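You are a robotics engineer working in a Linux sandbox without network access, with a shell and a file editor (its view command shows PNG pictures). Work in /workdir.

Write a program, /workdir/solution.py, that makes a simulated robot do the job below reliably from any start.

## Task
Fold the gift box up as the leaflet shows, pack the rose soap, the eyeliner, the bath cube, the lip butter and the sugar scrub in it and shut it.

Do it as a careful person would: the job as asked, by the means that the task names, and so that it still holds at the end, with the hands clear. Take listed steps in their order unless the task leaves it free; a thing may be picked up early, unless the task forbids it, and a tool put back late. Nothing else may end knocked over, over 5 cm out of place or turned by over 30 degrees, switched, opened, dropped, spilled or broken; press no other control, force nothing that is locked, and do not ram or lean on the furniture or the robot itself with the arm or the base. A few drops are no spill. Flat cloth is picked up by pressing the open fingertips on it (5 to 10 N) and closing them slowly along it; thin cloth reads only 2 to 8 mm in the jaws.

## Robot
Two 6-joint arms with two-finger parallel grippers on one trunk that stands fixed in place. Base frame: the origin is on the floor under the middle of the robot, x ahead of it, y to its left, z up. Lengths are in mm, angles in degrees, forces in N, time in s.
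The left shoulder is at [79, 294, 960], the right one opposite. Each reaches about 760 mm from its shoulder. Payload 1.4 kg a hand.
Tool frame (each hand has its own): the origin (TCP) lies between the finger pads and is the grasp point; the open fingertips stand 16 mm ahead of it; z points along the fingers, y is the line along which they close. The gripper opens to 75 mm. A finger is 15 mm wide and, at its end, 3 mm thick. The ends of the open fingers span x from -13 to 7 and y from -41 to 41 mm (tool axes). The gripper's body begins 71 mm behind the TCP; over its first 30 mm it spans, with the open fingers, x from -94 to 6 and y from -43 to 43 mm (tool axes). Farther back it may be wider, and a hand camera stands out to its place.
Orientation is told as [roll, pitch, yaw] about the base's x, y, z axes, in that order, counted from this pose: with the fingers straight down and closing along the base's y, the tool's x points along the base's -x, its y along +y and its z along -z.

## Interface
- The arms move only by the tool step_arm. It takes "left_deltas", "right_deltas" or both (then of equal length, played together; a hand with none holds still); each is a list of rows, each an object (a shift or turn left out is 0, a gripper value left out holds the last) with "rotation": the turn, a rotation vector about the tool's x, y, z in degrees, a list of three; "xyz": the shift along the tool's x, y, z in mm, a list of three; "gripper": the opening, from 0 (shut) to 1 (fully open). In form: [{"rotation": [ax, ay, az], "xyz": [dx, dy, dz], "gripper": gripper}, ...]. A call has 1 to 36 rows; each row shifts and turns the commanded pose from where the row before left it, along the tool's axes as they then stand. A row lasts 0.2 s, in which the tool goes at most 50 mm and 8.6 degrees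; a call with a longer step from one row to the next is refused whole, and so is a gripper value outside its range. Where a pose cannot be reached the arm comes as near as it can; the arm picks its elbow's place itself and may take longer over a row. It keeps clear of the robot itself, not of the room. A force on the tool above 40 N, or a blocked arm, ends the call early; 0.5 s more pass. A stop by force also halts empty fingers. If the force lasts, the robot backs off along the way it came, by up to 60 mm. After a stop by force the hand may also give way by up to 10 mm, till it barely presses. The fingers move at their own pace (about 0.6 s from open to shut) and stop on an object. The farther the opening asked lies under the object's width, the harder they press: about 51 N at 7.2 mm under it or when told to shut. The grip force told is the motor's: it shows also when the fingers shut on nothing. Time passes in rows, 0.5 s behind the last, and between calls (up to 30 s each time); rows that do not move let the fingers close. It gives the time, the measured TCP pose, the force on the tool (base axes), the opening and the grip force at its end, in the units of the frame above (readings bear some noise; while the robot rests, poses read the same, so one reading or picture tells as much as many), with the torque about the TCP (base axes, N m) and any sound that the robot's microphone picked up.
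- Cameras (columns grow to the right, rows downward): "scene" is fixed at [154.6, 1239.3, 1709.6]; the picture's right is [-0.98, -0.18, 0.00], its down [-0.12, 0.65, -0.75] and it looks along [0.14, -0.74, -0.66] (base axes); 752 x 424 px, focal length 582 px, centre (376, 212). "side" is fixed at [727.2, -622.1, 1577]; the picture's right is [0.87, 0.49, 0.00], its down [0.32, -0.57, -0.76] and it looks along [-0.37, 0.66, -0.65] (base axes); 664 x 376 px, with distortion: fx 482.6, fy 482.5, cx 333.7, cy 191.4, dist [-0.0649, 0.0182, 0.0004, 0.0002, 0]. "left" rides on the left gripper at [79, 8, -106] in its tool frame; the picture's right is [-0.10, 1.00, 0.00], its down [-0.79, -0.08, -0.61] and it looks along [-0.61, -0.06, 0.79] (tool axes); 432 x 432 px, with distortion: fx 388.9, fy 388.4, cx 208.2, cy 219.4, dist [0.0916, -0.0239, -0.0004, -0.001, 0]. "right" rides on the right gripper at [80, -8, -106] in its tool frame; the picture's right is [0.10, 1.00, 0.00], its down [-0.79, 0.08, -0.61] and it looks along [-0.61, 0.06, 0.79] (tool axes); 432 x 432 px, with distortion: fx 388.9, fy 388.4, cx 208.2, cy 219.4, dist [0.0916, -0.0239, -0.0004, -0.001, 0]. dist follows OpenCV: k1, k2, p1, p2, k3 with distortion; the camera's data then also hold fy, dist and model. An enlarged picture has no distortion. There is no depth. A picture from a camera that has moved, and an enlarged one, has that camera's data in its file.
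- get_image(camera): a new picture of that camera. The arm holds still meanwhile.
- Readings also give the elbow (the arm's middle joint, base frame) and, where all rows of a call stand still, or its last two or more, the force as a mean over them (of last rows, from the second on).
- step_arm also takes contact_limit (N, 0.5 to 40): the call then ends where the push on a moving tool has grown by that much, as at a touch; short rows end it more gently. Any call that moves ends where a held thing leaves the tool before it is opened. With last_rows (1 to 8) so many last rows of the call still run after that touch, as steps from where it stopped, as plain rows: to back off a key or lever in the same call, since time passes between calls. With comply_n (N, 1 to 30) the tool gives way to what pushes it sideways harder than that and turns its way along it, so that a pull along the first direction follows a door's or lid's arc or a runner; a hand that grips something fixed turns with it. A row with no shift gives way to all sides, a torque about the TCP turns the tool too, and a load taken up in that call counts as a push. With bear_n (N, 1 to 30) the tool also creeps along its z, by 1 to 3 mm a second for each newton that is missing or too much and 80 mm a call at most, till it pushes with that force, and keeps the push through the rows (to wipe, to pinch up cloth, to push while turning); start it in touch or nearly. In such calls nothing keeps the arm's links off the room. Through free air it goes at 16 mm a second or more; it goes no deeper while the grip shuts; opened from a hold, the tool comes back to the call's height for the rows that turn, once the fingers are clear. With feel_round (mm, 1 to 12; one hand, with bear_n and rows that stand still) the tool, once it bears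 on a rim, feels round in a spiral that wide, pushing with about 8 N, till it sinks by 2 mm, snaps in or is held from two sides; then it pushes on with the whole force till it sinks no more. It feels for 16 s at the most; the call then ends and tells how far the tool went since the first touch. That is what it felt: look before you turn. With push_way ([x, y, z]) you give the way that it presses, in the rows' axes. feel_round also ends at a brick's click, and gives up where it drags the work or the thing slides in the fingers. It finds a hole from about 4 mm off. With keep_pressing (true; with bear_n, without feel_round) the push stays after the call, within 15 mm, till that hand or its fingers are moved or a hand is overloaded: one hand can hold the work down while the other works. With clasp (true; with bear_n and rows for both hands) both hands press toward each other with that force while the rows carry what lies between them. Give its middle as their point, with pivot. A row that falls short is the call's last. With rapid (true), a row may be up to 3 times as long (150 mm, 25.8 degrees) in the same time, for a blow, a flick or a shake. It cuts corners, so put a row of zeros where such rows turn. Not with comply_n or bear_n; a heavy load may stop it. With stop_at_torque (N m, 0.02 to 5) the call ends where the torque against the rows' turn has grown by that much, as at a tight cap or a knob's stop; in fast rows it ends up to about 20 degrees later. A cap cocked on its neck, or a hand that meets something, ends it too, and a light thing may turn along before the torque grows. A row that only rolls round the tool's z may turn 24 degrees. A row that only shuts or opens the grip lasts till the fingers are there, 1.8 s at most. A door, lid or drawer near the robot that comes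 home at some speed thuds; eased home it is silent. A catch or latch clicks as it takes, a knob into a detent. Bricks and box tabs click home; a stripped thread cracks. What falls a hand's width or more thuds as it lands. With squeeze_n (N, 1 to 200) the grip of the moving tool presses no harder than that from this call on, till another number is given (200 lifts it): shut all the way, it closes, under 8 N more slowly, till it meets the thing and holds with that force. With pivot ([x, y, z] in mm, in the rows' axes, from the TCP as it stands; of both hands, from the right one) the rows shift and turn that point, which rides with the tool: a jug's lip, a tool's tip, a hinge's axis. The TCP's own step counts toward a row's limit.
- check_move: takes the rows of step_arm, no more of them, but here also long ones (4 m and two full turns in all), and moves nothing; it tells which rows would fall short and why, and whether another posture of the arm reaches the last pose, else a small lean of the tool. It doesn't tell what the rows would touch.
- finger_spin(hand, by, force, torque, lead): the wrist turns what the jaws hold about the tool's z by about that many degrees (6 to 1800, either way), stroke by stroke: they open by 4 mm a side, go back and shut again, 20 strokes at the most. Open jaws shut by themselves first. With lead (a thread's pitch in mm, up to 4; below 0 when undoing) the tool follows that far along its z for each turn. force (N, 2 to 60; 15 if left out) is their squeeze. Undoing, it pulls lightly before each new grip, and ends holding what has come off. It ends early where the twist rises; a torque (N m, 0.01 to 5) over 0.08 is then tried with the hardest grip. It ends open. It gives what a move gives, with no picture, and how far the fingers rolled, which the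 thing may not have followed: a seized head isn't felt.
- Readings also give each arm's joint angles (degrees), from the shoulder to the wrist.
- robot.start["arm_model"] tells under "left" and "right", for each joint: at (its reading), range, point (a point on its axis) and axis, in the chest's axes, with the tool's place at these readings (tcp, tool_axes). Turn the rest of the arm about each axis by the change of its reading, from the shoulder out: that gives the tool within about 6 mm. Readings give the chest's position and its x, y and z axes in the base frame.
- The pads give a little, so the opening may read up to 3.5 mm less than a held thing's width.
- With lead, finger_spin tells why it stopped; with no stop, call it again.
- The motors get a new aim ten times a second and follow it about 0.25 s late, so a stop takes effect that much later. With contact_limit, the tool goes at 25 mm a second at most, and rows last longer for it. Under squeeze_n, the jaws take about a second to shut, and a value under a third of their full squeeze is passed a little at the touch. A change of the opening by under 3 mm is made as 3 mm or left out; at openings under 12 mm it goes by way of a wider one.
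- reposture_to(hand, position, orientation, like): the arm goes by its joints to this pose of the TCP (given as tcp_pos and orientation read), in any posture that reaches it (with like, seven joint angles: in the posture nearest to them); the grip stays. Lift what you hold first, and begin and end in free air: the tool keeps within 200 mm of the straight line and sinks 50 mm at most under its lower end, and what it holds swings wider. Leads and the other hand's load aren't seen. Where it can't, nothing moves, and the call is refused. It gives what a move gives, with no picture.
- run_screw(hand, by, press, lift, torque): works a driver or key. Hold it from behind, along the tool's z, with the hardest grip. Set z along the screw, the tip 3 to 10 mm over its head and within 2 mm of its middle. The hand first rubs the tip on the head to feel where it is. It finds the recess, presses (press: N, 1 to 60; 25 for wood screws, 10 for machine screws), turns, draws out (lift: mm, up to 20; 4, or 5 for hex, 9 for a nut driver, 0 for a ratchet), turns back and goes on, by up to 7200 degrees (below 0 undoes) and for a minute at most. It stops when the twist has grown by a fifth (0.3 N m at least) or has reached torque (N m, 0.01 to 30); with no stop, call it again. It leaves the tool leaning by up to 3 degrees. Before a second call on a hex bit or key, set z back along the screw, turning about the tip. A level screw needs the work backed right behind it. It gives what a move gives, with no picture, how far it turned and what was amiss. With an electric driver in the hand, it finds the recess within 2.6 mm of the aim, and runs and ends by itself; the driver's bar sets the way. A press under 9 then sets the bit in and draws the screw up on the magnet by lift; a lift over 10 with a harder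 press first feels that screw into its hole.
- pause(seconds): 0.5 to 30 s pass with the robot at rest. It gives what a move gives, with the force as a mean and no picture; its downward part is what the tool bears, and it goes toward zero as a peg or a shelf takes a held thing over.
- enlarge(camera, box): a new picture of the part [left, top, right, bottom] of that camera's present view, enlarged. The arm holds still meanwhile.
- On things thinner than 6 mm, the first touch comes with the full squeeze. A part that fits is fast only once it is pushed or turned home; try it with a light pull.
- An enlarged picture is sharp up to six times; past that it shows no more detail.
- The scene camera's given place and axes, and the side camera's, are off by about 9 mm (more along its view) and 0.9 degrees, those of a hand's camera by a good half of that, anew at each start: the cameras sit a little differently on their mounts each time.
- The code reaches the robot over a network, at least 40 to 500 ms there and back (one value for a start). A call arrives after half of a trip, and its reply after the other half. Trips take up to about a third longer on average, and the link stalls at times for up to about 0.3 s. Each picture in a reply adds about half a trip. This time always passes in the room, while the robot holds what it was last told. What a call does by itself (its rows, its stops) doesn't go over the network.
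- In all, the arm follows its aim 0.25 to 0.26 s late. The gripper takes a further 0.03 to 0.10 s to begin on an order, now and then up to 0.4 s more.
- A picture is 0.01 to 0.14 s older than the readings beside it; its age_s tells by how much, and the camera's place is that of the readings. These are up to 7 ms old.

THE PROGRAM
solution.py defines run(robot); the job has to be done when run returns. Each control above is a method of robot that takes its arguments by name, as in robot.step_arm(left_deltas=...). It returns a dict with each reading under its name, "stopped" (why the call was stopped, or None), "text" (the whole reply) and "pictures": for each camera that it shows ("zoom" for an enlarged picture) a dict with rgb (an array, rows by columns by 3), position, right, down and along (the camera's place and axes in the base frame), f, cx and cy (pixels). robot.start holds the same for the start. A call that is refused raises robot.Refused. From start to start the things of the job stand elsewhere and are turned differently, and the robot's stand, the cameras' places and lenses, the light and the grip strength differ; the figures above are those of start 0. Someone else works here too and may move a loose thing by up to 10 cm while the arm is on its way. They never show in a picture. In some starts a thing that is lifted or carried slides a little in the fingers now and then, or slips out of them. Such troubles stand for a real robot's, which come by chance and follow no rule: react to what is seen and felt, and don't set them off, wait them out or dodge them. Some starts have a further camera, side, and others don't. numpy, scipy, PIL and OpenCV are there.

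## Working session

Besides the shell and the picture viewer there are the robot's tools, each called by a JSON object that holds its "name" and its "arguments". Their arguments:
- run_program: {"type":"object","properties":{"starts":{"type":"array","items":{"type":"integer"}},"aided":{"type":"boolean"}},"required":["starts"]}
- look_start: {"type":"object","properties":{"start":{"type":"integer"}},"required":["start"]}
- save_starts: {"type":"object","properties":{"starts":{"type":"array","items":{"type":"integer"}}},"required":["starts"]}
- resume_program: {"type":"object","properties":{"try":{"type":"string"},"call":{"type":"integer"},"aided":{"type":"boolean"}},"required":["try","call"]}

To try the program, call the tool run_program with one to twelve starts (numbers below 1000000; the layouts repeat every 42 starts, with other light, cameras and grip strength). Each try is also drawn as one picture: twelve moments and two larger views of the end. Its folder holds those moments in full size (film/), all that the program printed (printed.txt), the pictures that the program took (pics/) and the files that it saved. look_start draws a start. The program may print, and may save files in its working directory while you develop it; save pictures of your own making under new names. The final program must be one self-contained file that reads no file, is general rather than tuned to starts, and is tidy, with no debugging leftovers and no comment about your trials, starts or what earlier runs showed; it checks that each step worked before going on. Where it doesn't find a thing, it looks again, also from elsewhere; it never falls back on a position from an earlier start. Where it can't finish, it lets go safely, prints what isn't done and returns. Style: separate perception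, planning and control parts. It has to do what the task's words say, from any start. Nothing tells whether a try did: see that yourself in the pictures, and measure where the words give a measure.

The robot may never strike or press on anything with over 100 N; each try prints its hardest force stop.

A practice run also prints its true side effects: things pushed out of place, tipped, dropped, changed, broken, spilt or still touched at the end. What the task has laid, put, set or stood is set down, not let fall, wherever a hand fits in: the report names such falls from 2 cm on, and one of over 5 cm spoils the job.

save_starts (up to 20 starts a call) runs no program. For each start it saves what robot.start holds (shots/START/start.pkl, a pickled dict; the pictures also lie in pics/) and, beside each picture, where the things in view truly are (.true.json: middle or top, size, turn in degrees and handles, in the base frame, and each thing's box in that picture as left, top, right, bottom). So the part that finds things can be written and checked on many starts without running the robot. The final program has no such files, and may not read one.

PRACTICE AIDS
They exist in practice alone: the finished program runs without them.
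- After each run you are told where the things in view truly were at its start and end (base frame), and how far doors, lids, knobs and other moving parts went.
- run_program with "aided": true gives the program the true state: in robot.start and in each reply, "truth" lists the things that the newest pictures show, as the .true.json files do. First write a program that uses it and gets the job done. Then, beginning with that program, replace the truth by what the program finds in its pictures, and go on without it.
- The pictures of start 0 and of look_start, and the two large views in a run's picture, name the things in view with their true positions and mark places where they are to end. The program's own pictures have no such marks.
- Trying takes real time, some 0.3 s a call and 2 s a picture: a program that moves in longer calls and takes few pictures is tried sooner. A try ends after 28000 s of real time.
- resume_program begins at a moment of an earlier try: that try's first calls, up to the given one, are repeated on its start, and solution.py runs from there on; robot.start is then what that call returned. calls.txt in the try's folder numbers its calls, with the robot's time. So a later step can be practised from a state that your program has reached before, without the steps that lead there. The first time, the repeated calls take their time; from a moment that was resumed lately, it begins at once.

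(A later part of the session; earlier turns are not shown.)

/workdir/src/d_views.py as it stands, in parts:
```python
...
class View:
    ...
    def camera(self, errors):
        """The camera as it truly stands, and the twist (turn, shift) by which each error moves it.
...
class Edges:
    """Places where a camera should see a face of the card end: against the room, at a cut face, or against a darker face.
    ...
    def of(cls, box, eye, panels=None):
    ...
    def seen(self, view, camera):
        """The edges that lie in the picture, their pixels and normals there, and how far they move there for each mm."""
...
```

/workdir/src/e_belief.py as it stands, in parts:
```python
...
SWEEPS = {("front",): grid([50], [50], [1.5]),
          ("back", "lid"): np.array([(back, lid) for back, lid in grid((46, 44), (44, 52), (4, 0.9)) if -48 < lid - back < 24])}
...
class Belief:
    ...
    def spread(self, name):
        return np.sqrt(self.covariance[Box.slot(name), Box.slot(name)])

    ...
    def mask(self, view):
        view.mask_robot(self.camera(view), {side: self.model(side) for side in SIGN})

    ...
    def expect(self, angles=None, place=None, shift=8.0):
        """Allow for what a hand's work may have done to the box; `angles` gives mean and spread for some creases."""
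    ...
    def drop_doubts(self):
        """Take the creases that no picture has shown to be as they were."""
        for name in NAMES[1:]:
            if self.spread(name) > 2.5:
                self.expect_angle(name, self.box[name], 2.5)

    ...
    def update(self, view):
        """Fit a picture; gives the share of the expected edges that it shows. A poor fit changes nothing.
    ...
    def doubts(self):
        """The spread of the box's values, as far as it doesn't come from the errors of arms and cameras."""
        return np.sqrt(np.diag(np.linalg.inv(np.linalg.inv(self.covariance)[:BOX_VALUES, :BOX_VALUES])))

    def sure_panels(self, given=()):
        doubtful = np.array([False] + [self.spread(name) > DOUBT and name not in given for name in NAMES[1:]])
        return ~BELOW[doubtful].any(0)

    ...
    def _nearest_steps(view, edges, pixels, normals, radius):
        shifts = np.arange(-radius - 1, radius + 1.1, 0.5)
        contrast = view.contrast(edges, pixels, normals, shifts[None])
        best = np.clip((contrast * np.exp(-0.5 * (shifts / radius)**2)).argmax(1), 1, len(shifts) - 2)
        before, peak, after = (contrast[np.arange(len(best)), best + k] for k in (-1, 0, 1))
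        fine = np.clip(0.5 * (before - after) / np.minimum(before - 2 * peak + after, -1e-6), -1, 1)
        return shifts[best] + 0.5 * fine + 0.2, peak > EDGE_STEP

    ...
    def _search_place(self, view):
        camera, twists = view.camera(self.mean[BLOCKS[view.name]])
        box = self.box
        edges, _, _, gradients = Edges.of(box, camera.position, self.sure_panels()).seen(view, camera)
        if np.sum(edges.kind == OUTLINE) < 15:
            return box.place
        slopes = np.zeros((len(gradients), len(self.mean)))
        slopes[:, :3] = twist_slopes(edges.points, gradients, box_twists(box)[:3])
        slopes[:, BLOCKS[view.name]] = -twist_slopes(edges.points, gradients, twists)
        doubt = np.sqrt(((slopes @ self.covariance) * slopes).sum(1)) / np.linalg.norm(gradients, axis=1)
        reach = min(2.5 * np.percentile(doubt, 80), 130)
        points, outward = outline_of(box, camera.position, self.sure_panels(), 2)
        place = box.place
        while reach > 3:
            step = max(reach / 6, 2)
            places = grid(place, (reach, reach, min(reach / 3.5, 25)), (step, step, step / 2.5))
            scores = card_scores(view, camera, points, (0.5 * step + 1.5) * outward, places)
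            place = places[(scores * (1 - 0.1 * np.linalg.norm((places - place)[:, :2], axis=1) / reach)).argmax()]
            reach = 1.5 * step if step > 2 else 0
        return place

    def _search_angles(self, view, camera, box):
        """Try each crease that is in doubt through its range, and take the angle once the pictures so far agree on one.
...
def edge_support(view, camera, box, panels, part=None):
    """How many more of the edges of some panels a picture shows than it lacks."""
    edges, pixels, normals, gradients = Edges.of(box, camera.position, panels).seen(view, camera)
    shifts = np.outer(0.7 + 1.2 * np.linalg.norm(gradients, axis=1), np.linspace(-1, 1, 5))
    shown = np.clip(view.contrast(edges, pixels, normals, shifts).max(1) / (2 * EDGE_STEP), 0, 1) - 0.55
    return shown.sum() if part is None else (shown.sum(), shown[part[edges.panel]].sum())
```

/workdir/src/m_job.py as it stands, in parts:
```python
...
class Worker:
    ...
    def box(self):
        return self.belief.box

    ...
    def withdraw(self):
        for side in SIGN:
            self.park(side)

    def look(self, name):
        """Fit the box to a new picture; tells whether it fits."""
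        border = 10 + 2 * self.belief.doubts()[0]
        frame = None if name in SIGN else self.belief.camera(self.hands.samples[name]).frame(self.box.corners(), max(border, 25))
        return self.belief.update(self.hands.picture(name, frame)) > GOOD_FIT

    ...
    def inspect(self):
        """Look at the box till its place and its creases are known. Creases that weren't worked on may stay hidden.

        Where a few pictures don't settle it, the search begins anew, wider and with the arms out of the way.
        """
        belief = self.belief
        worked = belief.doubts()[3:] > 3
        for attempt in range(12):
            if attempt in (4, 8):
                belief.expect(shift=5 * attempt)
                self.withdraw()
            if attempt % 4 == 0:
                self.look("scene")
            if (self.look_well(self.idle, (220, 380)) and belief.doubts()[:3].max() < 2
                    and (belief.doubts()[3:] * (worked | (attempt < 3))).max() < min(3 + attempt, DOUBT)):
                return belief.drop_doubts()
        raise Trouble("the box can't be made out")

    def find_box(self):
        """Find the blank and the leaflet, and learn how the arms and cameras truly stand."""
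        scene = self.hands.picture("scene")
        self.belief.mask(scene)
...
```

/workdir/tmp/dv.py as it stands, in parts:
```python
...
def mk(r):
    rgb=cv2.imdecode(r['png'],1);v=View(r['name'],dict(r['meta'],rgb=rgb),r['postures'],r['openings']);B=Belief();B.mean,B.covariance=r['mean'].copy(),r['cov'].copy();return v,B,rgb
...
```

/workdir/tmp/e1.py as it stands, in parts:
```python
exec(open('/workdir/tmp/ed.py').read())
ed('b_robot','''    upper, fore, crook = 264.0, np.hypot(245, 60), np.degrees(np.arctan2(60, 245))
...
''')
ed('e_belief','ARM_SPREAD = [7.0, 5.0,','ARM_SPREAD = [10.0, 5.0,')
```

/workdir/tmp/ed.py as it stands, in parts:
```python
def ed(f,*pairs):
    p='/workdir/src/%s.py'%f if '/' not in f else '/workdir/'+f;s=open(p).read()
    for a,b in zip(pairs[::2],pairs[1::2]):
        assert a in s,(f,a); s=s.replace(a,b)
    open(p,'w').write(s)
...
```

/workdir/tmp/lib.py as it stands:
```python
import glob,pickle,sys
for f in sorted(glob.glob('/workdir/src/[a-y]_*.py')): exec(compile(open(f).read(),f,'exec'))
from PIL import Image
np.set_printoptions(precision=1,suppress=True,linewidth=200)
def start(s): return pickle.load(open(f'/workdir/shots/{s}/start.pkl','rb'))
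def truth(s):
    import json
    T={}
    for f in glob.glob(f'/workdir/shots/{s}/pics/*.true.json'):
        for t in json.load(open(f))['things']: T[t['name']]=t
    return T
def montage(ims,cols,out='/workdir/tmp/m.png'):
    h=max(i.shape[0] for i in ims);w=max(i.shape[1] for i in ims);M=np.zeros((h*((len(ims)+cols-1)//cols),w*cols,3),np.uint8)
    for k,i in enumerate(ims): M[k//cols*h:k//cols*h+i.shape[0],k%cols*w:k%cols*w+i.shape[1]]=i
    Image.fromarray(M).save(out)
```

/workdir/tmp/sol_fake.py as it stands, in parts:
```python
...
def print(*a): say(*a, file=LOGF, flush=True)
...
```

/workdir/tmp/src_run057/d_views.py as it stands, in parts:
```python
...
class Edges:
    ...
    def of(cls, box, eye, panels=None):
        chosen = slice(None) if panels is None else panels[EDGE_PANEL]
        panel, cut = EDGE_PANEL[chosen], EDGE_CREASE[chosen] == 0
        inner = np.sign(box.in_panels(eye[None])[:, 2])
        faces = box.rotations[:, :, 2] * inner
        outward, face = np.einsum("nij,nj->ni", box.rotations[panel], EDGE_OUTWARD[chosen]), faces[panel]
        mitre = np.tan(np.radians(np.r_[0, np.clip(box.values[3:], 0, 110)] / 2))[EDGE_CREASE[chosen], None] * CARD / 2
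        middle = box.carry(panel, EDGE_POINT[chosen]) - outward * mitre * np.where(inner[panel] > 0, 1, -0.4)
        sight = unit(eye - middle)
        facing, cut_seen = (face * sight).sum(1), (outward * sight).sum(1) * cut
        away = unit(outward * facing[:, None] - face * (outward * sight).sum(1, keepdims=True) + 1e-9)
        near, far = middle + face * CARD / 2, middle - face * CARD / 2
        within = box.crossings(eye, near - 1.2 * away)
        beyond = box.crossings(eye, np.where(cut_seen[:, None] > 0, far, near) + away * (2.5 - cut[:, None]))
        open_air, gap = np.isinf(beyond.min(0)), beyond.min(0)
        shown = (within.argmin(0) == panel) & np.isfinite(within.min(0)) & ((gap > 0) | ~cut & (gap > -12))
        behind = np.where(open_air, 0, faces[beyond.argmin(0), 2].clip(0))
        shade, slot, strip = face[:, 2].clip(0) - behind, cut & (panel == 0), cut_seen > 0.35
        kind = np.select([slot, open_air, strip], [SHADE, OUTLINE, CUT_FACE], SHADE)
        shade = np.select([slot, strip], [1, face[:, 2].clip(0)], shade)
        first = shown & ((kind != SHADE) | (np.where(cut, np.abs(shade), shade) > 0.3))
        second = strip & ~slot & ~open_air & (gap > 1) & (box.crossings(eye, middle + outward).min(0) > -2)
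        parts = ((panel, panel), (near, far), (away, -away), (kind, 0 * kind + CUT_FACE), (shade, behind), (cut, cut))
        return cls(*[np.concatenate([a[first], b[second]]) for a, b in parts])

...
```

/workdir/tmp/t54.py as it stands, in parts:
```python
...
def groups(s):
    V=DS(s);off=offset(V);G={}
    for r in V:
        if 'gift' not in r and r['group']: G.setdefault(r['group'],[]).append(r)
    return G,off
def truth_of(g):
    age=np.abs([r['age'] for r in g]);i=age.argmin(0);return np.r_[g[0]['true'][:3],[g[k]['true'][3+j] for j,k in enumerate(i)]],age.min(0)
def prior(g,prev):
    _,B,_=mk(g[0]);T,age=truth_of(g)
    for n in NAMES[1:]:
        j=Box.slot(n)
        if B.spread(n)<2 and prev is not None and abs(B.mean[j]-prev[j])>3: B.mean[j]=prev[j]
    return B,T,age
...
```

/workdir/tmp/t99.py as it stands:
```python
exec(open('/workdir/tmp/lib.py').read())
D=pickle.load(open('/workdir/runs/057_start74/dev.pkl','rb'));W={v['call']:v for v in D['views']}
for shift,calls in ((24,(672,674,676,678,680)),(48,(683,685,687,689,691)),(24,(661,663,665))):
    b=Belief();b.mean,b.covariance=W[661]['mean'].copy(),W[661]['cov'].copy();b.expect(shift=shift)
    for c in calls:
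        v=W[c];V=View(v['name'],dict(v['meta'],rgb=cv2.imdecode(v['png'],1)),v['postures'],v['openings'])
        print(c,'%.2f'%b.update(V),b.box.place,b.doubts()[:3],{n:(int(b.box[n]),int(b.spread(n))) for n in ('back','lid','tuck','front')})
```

```bash
cd /workdir && cat tmp/dv.py; cat > tmp/t101.py <<'E'
exec(open('/workdir/tmp/t54.py').read().split("if __name__")[0])
ims=[]
for a in sys.argv[1:]:
    s,key=a.split(':');key=int(key)
    G,off=groups(s);prev=None
    for k,g in G.items():
        if k==key: break
        prev=truth_of(g)[0]
    B,T,age=prior(g,prev)
    for r in g:
        v,_,_=mk(r);B.mask(v);print(r['call'],v.name,'search',B._search_place(v)-off-T[:3]);sh=B.update(v);print('  %.2f'%sh,B.box.place-off-T[:3],{n:(int(B.box[n]),int(B.spread(n))) for n in ('back','lid','tuck','front','top','inner')})
        cam=B.camera(v);E,px,nr,_=Edges.of(B.box,cam.position,B.sure_panels()).seen(v,cam);im=(v.rgb*(0.5+0.5*v.free[...,None])).astype(np.uint8).copy()
        o,f=B._nearest_steps(v,E,px,nr,3)
        for p,k,ok in zip(px,E.kind,f): cv2.circle(im,tuple(p.astype(int)),2 if ok else 3,[(255,255,0),(0,255,0),(0,255,255)][k] if ok else (0,0,255),-1 if ok else 1)
        ims.append(cv2.resize(im,(500,int(500*im.shape[0]/im.shape[1]))))
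H=max(i.shape[0] for i in ims);ims=[np.pad(i,((0,H-i.shape[0]),(0,0),(0,0))) for i in ims]
montage(ims,2)
E
python3 tmp/t101.py 057_start63:597 057_start63:581
```

```text
exec(open('/workdir/tmp/lib.py').read())
import time
def short(n): return ''.join(w[0] for w in n.split()) if ' ' in n else n[:3]
def DS(s): return pickle.load(open(f'/workdir/tmp/ds_{s if "_" in str(s) else "048_start%d"%s}.pkl','rb'))
def mk(r):
    rgb=cv2.imdecode(r['png'],1);v=View(r['name'],dict(r['meta'],rgb=rgb),r['postures'],r['openings']);B=Belief();B.mean,B.covariance=r['mean'].copy(),r['cov'].copy();return v,B,rgb
def offset(V):
    d=[r['after'][:3]-r['true'][:3] for r in V if r.get('share',0)>.65 and r['call']>60];return np.median(d,0)
def trueB(r,off,sp=1.):
    v,B,rgb=mk(r);B.expect(place=r['true'][:3]+off,shift=3)
    for n,a,age in zip(NAMES[1:],r['true'][3:],r['age']): B.expect_angle(n,a,sp if abs(age)<6 else 3)
    return v,B,rgb
def draw(B,v,rgb,text='',k=1):
    im=cv2.resize(rgb,None,fx=k,fy=k,interpolation=cv2.INTER_CUBIC);cam=B.camera(v);B.mask(v)
    e,px,nr,g=Edges.of(B.box,cam.position).seen(v,cam);c=v.contrast(e,px,nr,np.linspace(-2,2,9)[None]).max(1)
    for p,ci in zip(px,c): cv2.circle(im,np.round((p+.5)*k-.5).astype(int),1,(0,255,0) if ci>EDGE_STEP else (0,0,255),-1)
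    cv2.putText(im,text,(3,14),0,.5,(255,255,0));return im
598 scene search [ 0.7 -0.3  0.4]
  0.00 [ 0.7 -0.3  0.4] {'back': (42, 8), 'lid': (15, 10), 'tuck': (59, 1), 'front': (90, 1), 'top': (91, 2), 'inner': (88, 2)}
601 left search [11.4  3.3 -0.2]
  0.61 [6.8 2.6 0.8] {'back': (42, 8), 'lid': (15, 10), 'tuck': (59, 1), 'front': (89, 0), 'top': (91, 2), 'inner': (88, 2)}
582 scene search [0.4 7.3 2.7]
  0.94 [0.6 0.8 0.6] {'back': (20, 8), 'lid': (4, 8), 'tuck': (61, 4), 'front': (90, 0), 'top': (91, 2), 'inner': (88, 2)}
584 left search [0.6 0.8 0.6]
  0.86 [ 0.6 -0.1  0.4] {'back': (20, 8), 'lid': (4, 8), 'tuck': (61, 4), 'front': (90, 0), 'top': (91, 2), 'inner': (88, 2)}
```

View /workdir/tmp/m.png

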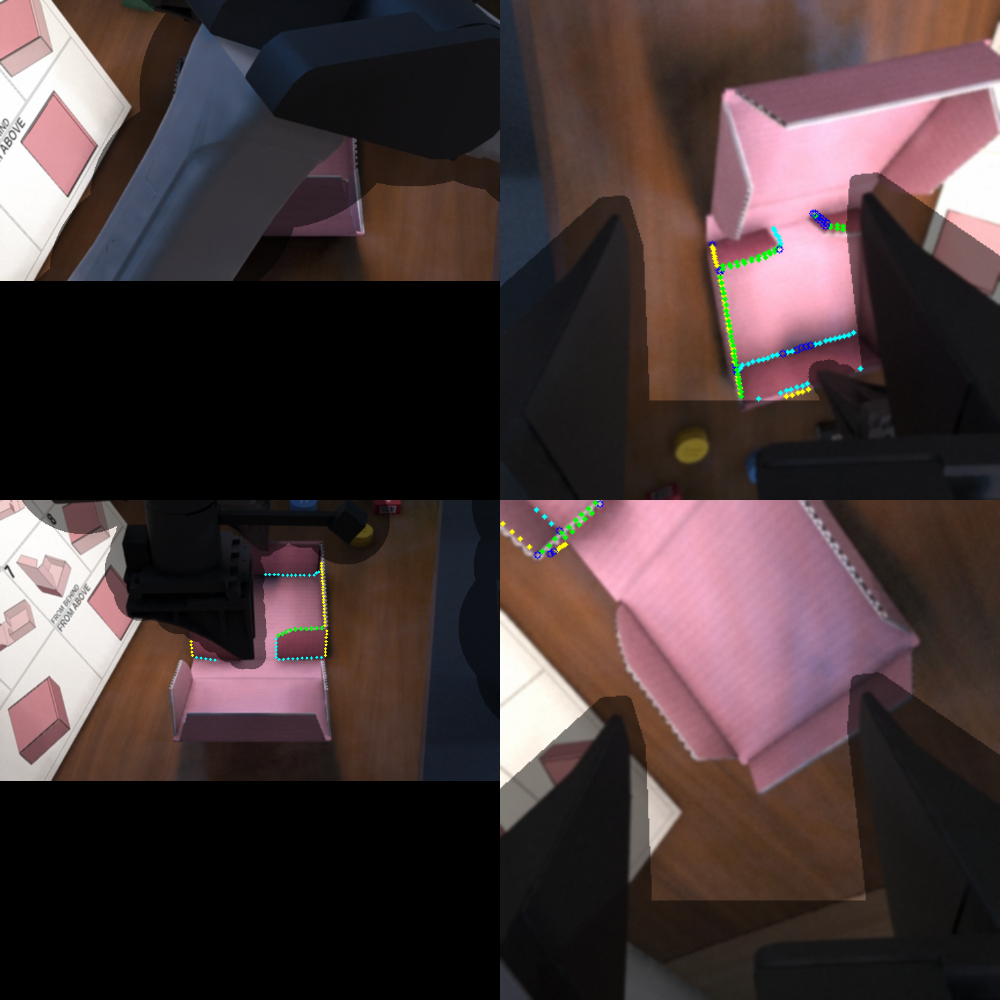

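```bash
cd /workdir && ls tmp/ds_*; for v in "middle - 1.2 * away" "np.where(cut[:, None], near, middle) - 1.2 * away"; do python3 - "$v" <<'E'
import sys
s=open('tmp/d_old.py').read().replace("near - 1.2 * away",sys.argv[1]);open('src/d_views.py','w').write(s)
E
echo "== $v"; python3 tmp/t99.py | cut -c1-90 | sed -n '1p;6p;11p'; python3 tmp/t54.py 057_start74 057_start72 057_start63 057_start70 053_start46 053_start52 | cut -c1-170; done
```

```text
tmp/ds_048_start1.pkl
tmp/ds_048_start12.pkl
tmp/ds_048_start18.pkl
tmp/ds_048_start21.pkl
tmp/ds_048_start37.pkl
tmp/ds_048_start41.pkl
tmp/ds_049_start21.pkl
tmp/ds_050_start42.pkl
tmp/ds_050_start43.pkl
tmp/ds_050_start44.pkl
tmp/ds_050_start53.pkl
tmp/ds_050_start54.pkl
tmp/ds_050_start55.pkl
tmp/ds_050_start56.pkl
tmp/ds_050_start68.pkl
tmp/ds_050_start77.pkl
tmp/ds_050_start79.pkl
tmp/ds_053_start46.pkl
tmp/ds_053_start52.pkl
tmp/ds_057_start63.pkl
tmp/ds_057_start70.pkl
tmp/ds_057_start72.pkl
tmp/ds_057_start74.pkl
== middle - 1.2 * away
672 0.93 [409.3  52.5  -4.8] [0.6 0.7 0.1] {'back': (5, 1), 'lid': (26, 1), 'tuck': (59, 0
683 0.86 [409.3  52.2  -4.8] [0.6 0.8 0.1] {'back': (5, 1), 'lid': (25, 1), 'tuck': (59, 1
661 0.63 [412.   99.2  -3.8] [0.7 1.7 0.3] {'back': (42, 8), 'lid': (28, 10), 'tuck': (59,
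057_start74 229 2/2 OPEN 88 92 [0 0 0] {rbe*: 6+78/20}
057_start74 243 2/2 OPEN 89 91 [0 0 0] {rbe*: 8+76/20}
057_start74 260 2/2 OPEN 87 91 [0 0 0] {rbe*: 8+76/20}
057_start74 298 2/2 OPEN 81 86 [0 0 0] {rbe*: 9+75/20}
057_start74 335 2/2 OPEN 83 82 [0 0 0] {rbe*: 15+70/20}
057_start74 660 6/15 ok 53 71 61 54 65 93 [0 0 0] {bac*: 0+5/1, lid*: 32-6/1}
057_start74 759 6/15 ok 61 67 64 60 42 84 [0 0 0] {bac*: 0+5/1, lid*: 32-5/1}
057_start72 177 2/2 ok 92 64 [0 0 0] {rfe: -8+8/0, rbe: -8+8/0}
057_start72 274 2/2 OPEN 93 90 [0 0 0] {lbe*: 4+80/20}
057_start72 553 2/2 OPEN 83 76 [0 0 0] {inn: 97+0/15, lfe: 89-1/15}
057_start72 566 2/2 OPEN 80 71 [0 0 0] {lfe: 89-1/15}
057_start72 774 2/2 ok 95 96 [0 0 0] {lw: 96-6/2}
057_start63 111 2/2 ok 86 96 [0 0 0] {rfe: -12+12/0, rbe: -12+12/0}
057_start63 581 2/2 OPEN 96 89 [0 0 0] {bac*: 90-70/8, lid*: 7-3/8}
057_start63 597 2/2 OPEN 0 67 [6 2 0] {bac*: 90-48/8, lid*: 5+9/10, ls: 89-6/0}
057_start70 488 2/2 OPEN 90 91 [0 0 0] {tuc*: 63-3/12}
053_start46 96 2/2 ok 90 92 [0 0 0] {rfe: -7+7/0, rbe: -7+7/0}
053_start46 547 2/2 OPEN 0 89 [0 0 0] {bac*: 39+3/8, lid*: 0+4/10}
053_start52 329 2/2 OPEN 94 79 [0 0 0] {rbe*: 11+73/20}
053_start52 509 2/2 OPEN 85 88 [0 0 0] {inn: 97+0/15}
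053_start52 532 2/2 OPEN 83 77 [0 0 0] {lfe: 89-1/15}
053_start52 557 2/2 OPEN 96 93 [0 0 0] {rw*: 9+5/12}
053_start52 792 2/2 ok 0 89 [1 0 0] {lw: 97-7/2}
236 open 16 wrong 7 time [0.7 1.6] err [0.7 2.2] share [64.1 81.  93. ]
== np.where(cut[:, None], near, middle) - 1.2 * away
672 0.94 [409.3  52.5  -4.8] [0.6 0.7 0.1] {'back': (5, 1), 'lid': (26, 1), 'tuck': (59, 0
683 0.89 [409.3  52.1  -4.8] [0.6 0.8 0.1] {'back': (5, 1), 'lid': (25, 1), 'tuck': (59, 1
661 0.62 [412.4  99.2  -4.5] [0.7 1.7 0.5] {'back': (42, 8), 'lid': (28, 10), 'tuck': (59,
057_start74 660 6/15 ok 55 65 60 54 60 94 [0 0 0] {bac*: 0+5/1, lid*: 32-7/1}
057_start74 759 7/15 ok 68 44 39 64 43 87 92 [0 0 0] {bac*: 0+5/2, lid*: 32-6/2, rw: 92+10/1}
057_start72 177 2/2 ok 92 64 [0 0 0] {rfe: -8+8/0, rbe: -8+8/0}
057_start72 553 2/2 OPEN 86 77 [0 0 0] {lfe: 89-1/15}
057_start72 566 2/2 OPEN 82 73 [0 0 0] {lfe: 89+0/15}
057_start72 774 2/2 ok 95 97 [0 0 0] {lw: 96-6/2}
057_start63 111 2/2 ok 86 99 [0 0 0] {rfe: -12+12/0, rbe: -12+12/0}
057_start63 581 2/2 OPEN 95 89 [0 0 0] {bac*: 90-70/8, lid*: 7-3/8}
057_start63 597 2/2 OPEN 0 68 [6 2 0] {bac*: 90-48/8, lid*: 5+9/10, ls: 89-6/0}
053_start46 96 2/2 ok 92 92 [0 0 0] {rfe: -7+7/0, rbe: -7+7/0}
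053_start52 557 2/2 OPEN 96 95 [0 0 0] {rw*: 9+5/12}
053_start52 792 2/2 ok 0 89 [1 0 0] {lw: 97-7/2}
236 open 5 wrong 7 time [0.7 1.6] err [0.7 1.9] share [62.3 84.9 94. ]
```

```bash
cd /workdir && cat > tmp/t102.py <<'E'
exec(open('/workdir/tmp/t54.py').read().split("if __name__")[0])
for a in sys.argv[1:]:
    s,key=a.split(':');key=int(key)
    G,off=groups(s);prev=None
    for k,g in G.items():
        if k==key: break
        prev=truth_of(g)[0]
    B,T,age=prior(g,prev)
    for r in g:
        v,_,_=mk(r);B.mask(v);print(r['call'],v.name,'search',B._search_place(v)-off-T[:3]);sh=B.update(v);print('  %.2f'%sh,B.box.place-off-T[:3],{n:(int(B.box[n]),int(B.spread(n))) for n in ('back','lid','tuck','front','top','inner')})
        if 'back' in B.evidence and np.ndim(B.evidence['back']):
            w,o=B.evidence['back'].T;A=SWEEPS[('back','lid')];i=np.argsort(-w)[:6];print([(tuple(A[k].round()),w[k].round(1),o[k].round(1)) for k in i].__repr__().replace('np.float64',''))
E
python3 tmp/t102.py 057_start63:597 057_start63:581; cp src/d_views.py tmp/d_v3.py; cp tmp/d_old.py src/d_views.py;  python3 tmp/t102.py 057_start63:597 057_start63:581; cp tmp/d_v3.py src/d_views.py
```

```text
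598 scene search [ 0.7 -0.3  0.4]
  0.00 [ 0.7 -0.3  0.4] {'back': (42, 8), 'lid': (15, 10), 'tuck': (59, 1), 'front': (90, 1), 'top': (91, 2), 'inner': (88, 2)}
601 left search [11.5  3.3 -0.2]
  0.68 [6.8 2.6 0.8] {'back': (42, 8), 'lid': (15, 10), 'tuck': (59, 1), 'front': (89, 0), 'top': (91, 2), 'inner': (88, 2)}
[(((66.0), (26.0)), (2.8), (-0.4)), (((66.0), (29.0)), (2.6), (-0.1)), (((66.0), (27.0)), (2.6), (-0.6)), (((66.0), (30.0)), (2.5), (-0.3)), (((66.0), (28.0)), (2.2), (-0.6)), (((66.0), (30.0)), (2.1), (0.1))]
582 scene search [0.4 3.6 1.9]
  0.95 [0.6 0.8 0.6] {'back': (20, 8), 'lid': (4, 8), 'tuck': (61, 4), 'front': (90, 0), 'top': (91, 2), 'inner': (88, 2)}
[(((22.0), (2.0)), (93.4), (55.6)), (((18.0), (7.0)), (91.3), (53.0)), (((14.0), (12.0)), (91.1), (52.3)), (((22.0), (3.0)), (90.3), (52.5)), (((26.0), (-3.0)), (88.9), (51.1)), (((10.0), (17.0)), (83.9), (45.1))]
584 left search [0.6 0.8 0.6]
  0.89 [ 0.6 -0.1  0.4] {'back': (20, 8), 'lid': (4, 8), 'tuck': (61, 4), 'front': (90, 0), 'top': (91, 2), 'inner': (88, 2)}
[(((18.0), (7.0)), (143.7), (96.7)), (((14.0), (12.0)), (142.9), (95.5)), (((22.0), (2.0)), (142.3), (95.8)), (((22.0), (3.0)), (141.3), (94.8)), (((26.0), (-3.0)), (132.9), (86.4)), (((26.0), (-4.0)), (123.9), (77.5))]
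598 scene search [ 0.7 -0.3  0.4]
  0.00 [ 0.7 -0.3  0.4] {'back': (42, 8), 'lid': (15, 10), 'tuck': (59, 1), 'front': (90, 1), 'top': (91, 2), 'inner': (88, 2)}
601 left search [ 0.7 -0.3  0.4]
  0.87 [0.1 0.2 0.4] {'back': (38, 0), 'lid': (6, 1), 'tuck': (60, 0), 'front': (89, 0), 'top': (91, 2), 'inner': (88, 2)}
582 scene search [ 0.4 10.9  2.5]
  0.96 [0.6 0.8 0.6] {'back': (20, 8), 'lid': (4, 8), 'tuck': (61, 4), 'front': (90, 0), 'top': (91, 2), 'inner': (88, 2)}
[(((14.0), (12.0)), (85.0), (47.1)), (((22.0), (2.0)), (82.7), (45.7)), (((14.0), (12.0)), (82.1), (44.3)), (((10.0), (17.0)), (81.5), (43.6)), (((18.0), (7.0)), (80.6), (43.2)), (((22.0), (3.0)), (79.8), (42.8))]
584 left search [0.6 0.8 0.6]
  0.90 [ 0.7 -0.3  0.4] {'back': (15, 1), 'lid': (11, 1), 'tuck': (59, 1), 'front': (90, 0), 'top': (91, 2), 'inner': (88, 2)}
```

```bash
cd /workdir && python3 - <<'E'
exec(open('tmp/ed.py').read())
ed('e_belief',"""            reach = 1.5 * step if step > 2 else 0
        return place
""","""            reach = 1.5 * step if step > 2 else 0
        unmoved, moved = (edge_support(view, camera, state, self.sure_panels()) for state in (box, box.moved(place)))
        return box.place if unmoved > max(moved, 0) else place
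""")
ed('m_job',"""        worked = belief.doubts()[3:] > 3
        for attempt in range(12):
            if attempt in (4, 8):
                belief.expect(shift=5 * attempt)
                self.withdraw()
            if attempt % 4 == 0:
                self.look("scene")
""","""        worked, expected = belief.doubts()[3:] > 3, copy.deepcopy((belief.mean, belief.covariance))
        for attempt in range(12):
            if attempt % 4 == 0:
                self.look("scene")
""","""                return belief.drop_doubts()
        raise""","""                return belief.drop_doubts()
            if attempt % 4 == 3:
                belief.mean, belief.covariance = copy.deepcopy(expected)
                belief.expect(shift=min(8 * attempt, 45))
                self.withdraw()
        raise""")
E
python3 tmp/t54.py 057_start74 057_start72 057_start63 057_start70 053_start46 053_start52 | cut -c1-170; cat src/k_hands.py
```

```text
057_start74 660 6/15 ok 55 65 60 54 60 94 [0 0 0] {bac*: 0+5/1, lid*: 32-7/1}
057_start74 759 7/15 ok 68 44 39 64 43 87 92 [0 0 0] {bac*: 0+5/2, lid*: 32-6/2, rw: 92+10/1}
057_start72 177 2/2 ok 92 64 [0 0 0] {rfe: -8+8/0, rbe: -8+8/0}
057_start72 553 2/2 OPEN 86 77 [0 0 0] {lfe: 89-1/15}
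057_start72 566 2/2 OPEN 82 73 [0 0 0] {lfe: 89+0/15}
057_start72 774 2/2 ok 95 97 [0 0 0] {lw: 96-6/2}
057_start63 111 2/2 ok 86 99 [0 0 0] {rfe: -12+12/0, rbe: -12+12/0}
057_start63 581 2/2 OPEN 95 89 [0 0 0] {bac*: 90-70/8, lid*: 7-3/8}
053_start46 96 2/2 ok 92 92 [0 0 0] {rfe: -7+7/0, rbe: -7+7/0}
053_start52 557 2/2 OPEN 96 95 [0 0 0] {rw*: 9+5/12}
053_start52 792 2/2 ok 0 89 [1 0 0] {lw: 97-7/2}
236 open 4 wrong 7 time [0.7 1.4] err [0.7 1.9] share [60.  84.  93.5]


# ======================================================================================
# Control: arms and cameras
# ======================================================================================

class Trouble(Exception):
    """A step could not be done."""


class Hands:
    """Drives the arms to true poses, and takes pictures."""

    def __init__(self, robot, belief):
        self.robot, self.belief, self.reading = robot, belief, dict(robot.start)
        self.aims = {side: self.posture(side) for side in SIGN}
        self.trims = {side: np.zeros(6) for side in SIGN}
        self.jaws = {side: self.width(side) for side in SIGN}
        self.progress, self.clicks = 0, 0
        self.samples = {name: self._view(name, picture) for name, picture in robot.start["pictures"].items()}

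    def posture(self, side):
        return np.delete(np.array(self.reading[side + "_joint angles"], float), 2)

    def width(self, side):
        return self.reading[side + "_width"]

    def strain(self, side):
        """The torques with which the joints press on something."""
        return (self.aims[side] - self.trims[side] - self.posture(side)) / MOTOR_GIVE

    def pose(self, side):
        return self.belief.model(side).pose(self.posture(side) - GEAR_GIVE * self.strain(side))

    def step(self, side):
        return Step(self.pose(side), self.jaws[side])

    def picture(self, name, box=None):
        reply = self._call("enlarge", camera=name, box=box) if box else self._call("get_image", camera=name)
        return self._view(name, reply["pictures"]["zoom" if box else name])

    def wait(self, seconds):
        for done in range(0, seconds, 30):
            self._call("pause", seconds=min(seconds - done, 30))

    def travel(self, side, path, opening):
        """Go through free air by way of some postures; tells whether the arm got there."""
        self.trims[side] = np.zeros(6)
        last = path[-1] + ((path[-2] if len(path) > 1 else self.aims[side]) - path[-1]) * 0.03
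        if not self._play({side: [(posture, opening) for posture in path[:-1] + [last, path[-1]]]}):
            return False
        self.anchor(side)
        return True

    def anchor(self, side):
        """After a stop the robot may aim elsewhere than it is thought to; a free hand shows where."""
        for _ in range(2):
            goal = self.aims[side]
            shift, angle = hand_pose(side, goal).gap(hand_pose(side, self.posture(side)))
            if shift > 6 or angle > 2:
                self.aims[side] = self.posture(side)
                self._play({side: [(goal, self.jaws[side])]})

    def follow(self, ways, **options):
        """Take one hand or both through steps, each in a row or more; tells whether they went all the way."""
        return self._play({side: [(self._aim(side, step), step.opening) for step in steps]
                           for side, steps in ways.items()}, **options)

    def insist(self, ways, **options):
        """Like follow, but it goes on where the robot stops because the card has slid in the jaws."""
        idle = {side: [(self.aims[side], self.jaws[side])] for side in SIGN if side not in ways}
        trims, done = dict(self.trims), 0
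        for attempt in range(12):
            if not (attempt and idle) or self._play(idle):
                self.trims = dict(trims)
                if self.follow({side: steps[min(done, len(steps) - 1):] for side, steps in ways.items()}, **options):
                    return True
                done += self.progress
            if "left the tool" not in str(self.reading["stopped"]):
                break
        self.progress = done
        return False

    def move(self, side, step, pace=30.0, **options):
        """Go straight to a step, by `pace` mm a row."""
        start = self.step(side)
        shift, angle = start.pose.gap(step.pose)
        return self.follow({side: start.line(step, int(max(shift / pace, angle / 7)) + 1)}, **options)

    def grip(self, side, opening, **options):
        """Work the jaws while the hand keeps its aim."""
        return self._play({side: [(self.aims[side], opening)] * 3}, **options)

    def settle(self, side, step, tolerance=1.0):
        """Work off what the joints' friction leaves between a free hand and its goal."""
        model = self.belief.model(side)
        goal = model.posture(step.pose, exact=True)
        for _ in range(4):
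            shift, angle = model.pose(self.posture(side)).gap(step.pose)
            if shift < tolerance and angle < 0.6 * tolerance:
                break
            trim = self.trims[side] + goal - self.posture(side)
            self.trims[side] = trim / max(np.abs(trim).max() / 3, 1)
            self.follow({side: [step]})

    def touch(self, side, step):
        """Come down till the hand's contact point lightly touches; tells how much higher than the step it does."""
        above = step.shifted(9 * UP)
        self.move(side, above)
        self.settle(side, above)
        depth = 0.5 + 5 / self.belief.model(side).stiffness(self.posture(side))
        way = above.line(step.shifted(-depth * UP), 4)
        for _ in range(4):
            self.follow({side: way})
            height = self.pose(side).at(step.contact)[2] - step.pose.at(step.contact)[2]
            if self.reading[side + "_wrist_force"][2] > 4:
                break
            way = [way[-1].shifted(-2 * UP)]
        return height

    def _aim(self, side, step):
        model = self.belief.model(side)
        posture = model.posture(step.pose, exact=True)
        return np.clip(posture + model.give(posture, step.force, step.contact) + self.trims[side], JOINT_LOW, JOINT_HIGH)

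    def _play(self, ways, **options):
        rows, ends = {side: [] for side in ways}, []
        aims, jaws = dict(self.aims), dict(self.jaws)
        for goals in zip(*ways.values()):
            goals = dict(zip(ways, goals))
            for count in itertools.count(1):
                parts = {side: self._rows(side, aims[side], goal[0], count) for side, goal in goals.items()}
                if all(np.linalg.norm(row["xyz"]) < 48 and np.linalg.norm(row["rotation"]) < 8.4
                       for part in parts.values() for row in part):
                    break
            for side, (aim, opening) in goals.items():
                if abs(opening - ways[side][-1][1]) < 3:
                    opening = ways[side][-1][1]
                if abs(opening - jaws[side]) >= 3 or (opening != jaws[side] and opening in (0, JAWS)):
                    parts[side][0]["gripper"], jaws[side] = float(np.clip(opening / JAWS, 0, 1)), opening
                rows[side] += parts[side]
                aims[side] = aim
            ends.append(len(rows[side]))
        for first in range(0, ends[-1], 36):
            reply = self._call("step_arm", **{side + "_deltas": rows[side][first:first + 36] for side in rows}, **options)
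            if reply["stopped"] or "out of reach" in reply["text"]:
                for side in SIGN if reply["stopped"] else ways:
                    self.aims[side], self.trims[side] = self.posture(side), np.zeros(6)
                self.jaws.update({side: self.width(side) for side in ways})
                row = re.search(r"in row (\d+)", str(reply["stopped"]))
                self.progress = np.searchsorted(ends, first + int(row[1]) if row else ends[-1])
                return False
        self.aims, self.jaws = aims, jaws
        return True

    @staticmethod
    def _rows(side, start, goal, count):
        if np.array_equal(start, goal):
            return [{"xyz": [0.0] * 3, "rotation": [0.0] * 3} for _ in range(count)]
        poses = [hand_pose(side, posture).backed(TIP_AHEAD) for posture in np.linspace(start, goal, count + 1)]
        return [{"xyz": ((b.point - a.point) @ a.axes).tolist(), "rotation": turn_vector(a.axes.T @ b.axes).tolist()}
                for a, b in zip(poses, poses[1:])]

    def _call(self, tool, **arguments):
        reply = getattr(self.robot, tool)(**arguments)
        self.reading.update(reply)
        self.clicks += "".join(re.findall(r"heard:.*", reply["text"])).count("click")
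        return reply

    def _view(self, name, picture):
        return View(name, picture, {side: self.posture(side) for side in SIGN}, {side: self.width(side) for side in SIGN})
```

```bash
cd /workdir && sed -n 215,430p src/j_lid.py
```

```text
    """The holds of a kind that can be taken on a gift where it lies, each with its cost."""
    found = []
    bearings = range(0, 360, 30) if gift.round else (90, 270, 0, 180) if gift.size[0] < 62 else (90, 270)
    for side, *choice in itertools.product(SIGN, bearings, *kind):
        grip = Grip(side, gift, *choice)
        if abs(grip.skew) > (10 if gift.round else 72 - grip.width):
            continue
        step = grip.around(9)
        room = world.without(gift).alone(side).room(side, [step, step.shifted(UP * 35), grip.lookout], ("base",))
        if room > 0:
            cost = 0.5 * (abs(grip.lean) + grip.width + grip.offset - min(room, 10)) + abs(grip.skew) + 2 * abs(grip.tilt)
            found.append((cost + 0.03 * world.effort(side, world.posture(side, step)), grip))
    return sorted(found, key=lambda pair: pair[0])


def carry_way(world, grip, place, level):
    """Steps that take a gift low over the table, and over the wall of the box where they must, to a place; or None."""
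    gift, box, radius = grip.gift, world.box, grip.gift.radius
    start, goal = np.r_[grip.place, gift.level], np.r_[place, level]
    middle = (start + goal)[:2] / 2
    for via in (middle, box.at(0, -160)[:2], middle - [80, 0], middle - [160, 60]):
        legs = np.linalg.norm([via - start[:2], goal[:2] - via], axis=1)
        count = int(max(legs.sum() / 18, abs(goal[2] - start[2]) / 7)) + 3
        way = np.linspace(start, goal, count)
        for axis in (0, 1):
            way[:, axis] = np.interp(np.linspace(0, legs.sum(), count), (0, legs[0], legs.sum()), (start[axis], via[axis], goal[axis]))
        centres = np.c_[way[:, :2], np.full(count, TABLE_Z + LOW_CARRY + 10)]
        way[:, 3] = TABLE_Z + np.interp(box.distances(centres).min(0) - radius, (30, 75), (HIGH_CARRY, LOW_CARRY))
        centres[:, 2] = way[:, 3] + radius
        if min(beyond_leaflet(centres - UP * radius, world.leaflet).min() - 15, box.distances(centres).min() - 4) < radius:
            continue
        way = np.r_[np.linspace(start, way[0], 4)[1:-1], way, np.linspace(way[-1], goal, 5)[1:]]
        steps = [grip.step(point[:3], point[3], grip.width) for point in way]
        if world.room(grip.side, steps[::-2], ("base",)) > 0:
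            return [replace(step, opening=0) for step in steps]
    return None


def best_carry(world, holds, goals, level):
    """The best of some holds and the way on which it takes its gift to one of some places (x, y, yaw, cost), or None."""
    options = []
    for cost, grip in holds:
        free = world.without(grip.gift).alone(grip.side)
        for *place, extra in goals:
            for turned in wrap(place[2] - grip.place[2]) + np.array([0, -360, 360]):
                if abs(turned) < 200:
                    options.append((cost + extra + 0.03 * abs(turned), grip, free, np.r_[place[:2], grip.place[2] + turned]))
    best, best_cost = None, np.inf
    for cost, grip, free, place in sorted(options, key=lambda option: option[0])[::len(options) // 15000 + 1]:
        if cost - 12 >= best_cost:
            break
        released = grip.step(place, level, grip.width + 8)
        room = free.room(grip.side, [released, released.shifted(UP * HOVER)], ("base",))
        if room > 0 and cost - 2 * min(room, 6) < best_cost and (steps := carry_way(free, grip, place, level)):
            best, best_cost = (grip, place, steps), cost - 2 * min(room, 6)
    return best


def plan_carry(world, gift, goals, level, kinds=(PLAIN, AWKWARD, REMOTE)):
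    """The hold on a gift, the place it goes to and the steps that take it there; or None."""
    return next(filter(None, (best_carry(world, grips(world, gift, kind), goals, level) for kind in kinds)), None)


def beds(box, gift):
    """Places for a gift in the box, with their costs."""
    skews = {turned: 0 if gift.round else abs(wrap(turned, gift.period)) for turned in range(0, 360, 15)}
    return [(*box.at(*BEDS[gift.name])[:2], box.place[2] + turned, 0.4 * skew)
            for turned, skew in skews.items() if (gift.size[0] - gift.size[1]) * sind(skew) < 11]


def bedded(box, gift, tolerance):
    return gift.set_down and np.linalg.norm(box.local(gift.middle)[:2] - BEDS[gift.name]) < tolerance


def packing_cost(world):
    """How far the right hand has to lean to reach the farthest bed."""
    gift = next(gift for gift in all_gifts() if BEDS[gift.name] == max(BEDS.values()))
    gift.found(np.array(beds(world.box, gift)[0][:3]) + [6, 6, 0], FLOOR_Z)
    holds = grips(world, gift, ((24, 33, 42, -24, -33, -42), (0, 30, -30), *PLAIN[2:]))
    return min((0.8 * (abs(grip.lean) - 24) for _, grip in holds if grip.side == "right"), default=np.inf)


# ======================================================================================
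# Planning: where to work
# ======================================================================================

HOME = np.array([395.0, 135.0, 0.0])  # where both arms reach the box well
HANDY = np.array([420.0, -150.0])  # where the right arm can take any hold on a gift
SIDES = ("left side", "right side")
EARS = ("left back ear", "right back ear", "right front ear", "left front ear")
WINGS = ("left wing", "right wing")
MOVING_COST = 14.0


def slide(box, place):
    """The box on its way to a place."""
    count = int(max(np.linalg.norm((place - box.place)[:2]) / 14, abs(place[2] - box.place[2]) / 3)) + 2
    return [box.moved(between) for between in np.linspace(box.place, place, count)]


def pulls(boxes, side):
    """Ways to slide the box by a side wall that stands."""
    moves = []
    for name, v, lean, flip in itertools.product(SIDES, (0, 35, -35), (0, 15, -15, 30, -30), (1, -1)):
        if boxes[0][name] > 60:
            sign = PANELS[name].outward[0]
            steps = [Step(Pose(box.on(name, sign * 104, v), hand_axes(sign * box.axes[:, 0], box[name] - 90, lean, flip)), 0) for box in boxes]
            steps[0] = replace(steps[0], opening=30)
            moves.append(Move(side, steps[0].shifted(UP * 55), steps, (name,), 0.05 * abs(v - 20) + 0.3 * abs(lean), boxes))
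    return moves


def drags(boxes, side):
    """Ways to slide the flat blank with the open fingertips; it follows best if they bear on its middle."""
    moves, lying = [], tuple(name for name in NAMES if boxes[0].corners([name])[:, 2].max() < FLOOR_Z + 2)
    for u, v, yaw, lean in itertools.product((0, -40, 40, -80), (60, 20, 110), range(0, 360, 30), (0, 15, -15, 30)):
        contact = np.array([7.0 * np.sign(lean), 0, 0])
        poses = [Pose.placing(contact, box.at(u, v, CARD), box.axes @ hand_axes(heading(yaw), 0, lean)) for box in boxes]
        pull = (poses[-1].point - poses[0].point) / max(np.linalg.norm(poses[-1].point - poses[0].point), 15)
        steps = [Step(pose, JAWS, 12 * (0.4 * pull - UP), contact) for pose in poses]
        moves.append(Move(side, Step(poses[0], JAWS).shifted(UP * HOVER), steps, lying, 0.2 * np.hypot(u, v - 60) + 0.4 * abs(lean), boxes))
    return moves


def plan_slide(world, place):
    boxes = slide(world.box, place)
    return plan_one(world.alone("left"), pulls(boxes, "left") or drags(boxes, "left"))


def beyond_work(points, boxes, spheres=()):
    """Distance of sets of points to some states of the box, as seen from above, and to the spheres of arms at work."""
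    listed = points.reshape(-1, 3)
    distances = [box.distances(listed * [1, 1, 0] + UP * (TABLE_Z + height)).min(0) for box in boxes for height in (2, 20)]
    for centres in spheres:
        low = centres[:, 2] - RADII < TABLE_Z + 70
        distances.append((spatial.distance.cdist(listed, centres[low]) - RADII[low]).min(1, initial=np.inf))
    return np.min(distances, 0).reshape(points.shape[:-1]).min(-1)


def in_the_way(gifts, boxes, spheres=()):
    return [gift for gift in gifts if gift.level == TABLE_Z and beyond_work(gift.top(gift.place), boxes, spheres) < 12]


def best_place(world, planner, fixed):
    """The place for the box at which some work is best done, if it is worth moving for, and the plan for that work there.

    Gifts other than the `fixed` ones count as a cost only, since they can be set aside.
    """
    box, bare = world.box, replace(world, gifts=fixed)
    chosen, best_plan = None, planner(bare)
    best_cost, hoped = best_plan.cost, 28.0
    places = grid(HOME, (100, 180, 20), (20, 45, 10))
    extras = (MOVING_COST + (0 if max(box[name] for name in SIDES) > 60 else 25)
              + np.linalg.norm((places - HOME) * [0.12, 0.06, 0.35], axis=1))
    gap = min(beyond_leaflet(box.carry(EDGE_PANEL, EDGE_POINT), world.leaflet).min() - 2, 15)
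    for extra, place in sorted(zip(extras, places), key=lambda pair: pair[0]):
        if extra + 0.8 * min(best_plan.cost, hoped) >= best_cost:
            break
        boxes = [box.moved(between) for between in np.linspace(box.place, place, 6)[1:]]
        overhang = world.table.beyond(boxes[-1].corners(["base"])).max()
        if (overhang > 60 or in_the_way(fixed, boxes)
                or min(beyond_leaflet(b.carry(EDGE_PANEL, EDGE_POINT), world.leaflet).min() for b in boxes) < gap):
            continue
        extra += 6 * len(in_the_way(world.gifts, boxes)) + max(overhang - 30, 0)
        plan, hoped = planner(replace(bare, box=boxes[-1])), hoped + 0.7
        if extra + plan.cost < best_cost:
            nearby = max(planner(replace(bare, box=box.moved(place + shift * X))).cost for shift in (-6, 6))
            cost = extra + plan.cost + np.clip(nearby - plan.cost, 0, 15)
            if cost < best_cost and plan_slide(bare, place).moves:
                chosen, best_plan, best_cost = place, plan, cost
    return chosen, best_plan


def aside_places(world, gift, boxes, spheres):
    """Free places for a gift, with their costs: best is well clear of all later work, and easy to reach."""
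    places = grid((440, -130, gift.place[2]), (240, 300, 0 if gift.round else gift.period / 3), (20, 20, gift.period / 3))
    reach = np.linalg.norm((places - SHOULDER["right"])[:, :2], axis=1)
    known = (world.table.beyond(places) < 12) & (reach < 650)
    places, reach = places[known], reach[known]
    tops = gift.top(places)
    gaps = np.min([other.distance(tops).min(1) for other in world.without(gift).gifts], 0)
    room = np.minimum(beyond_work(tops, boxes[::-3] + boxes[:1], spheres), beyond_leaflet(tops, world.leaflet).min(1) - 10)
    later = beyond_work(tops, [Box.blank(*HOME), Box.blank(*HOME - 60 * Y)])
    shortfalls = np.maximum([70 - later, 45 - gaps, 35 - room, reach - 520, 290 - places[:, 0], world.table.beyond(places) + 10], 0)
    costs = [0.3, 0.4, 0.6, 0.1, 0.3, 0.3] @ shortfalls + 0.03 * np.linalg.norm(places - gift.place, axis=1)
    free = [(*places[i], costs[i]) for i in np.argsort(costs) if room[i] > 19 and gaps[i] > 15]
    return free[:60] + free[60::len(free) // 100 + 1]


def next_aside(world, gifts, boxes, spheres):
    """One of some gifts that can be set aside, or else a neighbour that hems one in, and the places for it; or None."""
    neighbours = [other for other in world.without(*gifts).gifts for gift in gifts
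                  if gift.distance(other.middle) < 110 and len(grips(world.without(other), gift)) > 2 * len(grips(world, gift))]
    for gift in gifts + neighbours:
        places = [place for place in aside_places(world, gift, boxes, spheres) if np.linalg.norm(place[:2] - gift.place[:2]) > 15]
        if plan_carry(world, gift, places, TABLE_Z):
            return gift, places, TABLE_Z
    return None


def halts(world, gift):
    """Places from which a gift can be taken to its bed; failing those, places where it is easier to reach."""
    places = aside_places(world, gift, [world.box], ())
    yield [place for place in places[::2] if plan_carry(
        world.without(gift), replace(gift, place=np.array(place[:3])), beds(world.box, gift), FLOOR_Z, [PLAIN])]
    distances = np.linalg.norm([place[:2] - HANDY for place in [gift.place] + places], axis=1)
    yield [(*place[:3], distance / 2) for place, distance in zip(places, distances[1:]) if distance < distances[0] - 30]


def next_to_pack(world, gifts):
    """Which of some gifts to carry next, where, and at what level: to its bed, or to where it can be gripped for that."""
    errands = itertools.chain(((gift, beds(world.box, gift), FLOOR_Z) for gift in gifts),
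                              ((gift, places, TABLE_Z) for gift in gifts if gift.level == TABLE_Z for places in halts(world, gift)))
    rounds = zip(([PLAIN], [AWKWARD, REMOTE]), itertools.tee(errands))
    return next((errand for kinds, listed in rounds for errand in listed if plan_carry(world, *errand, kinds)), None)
```

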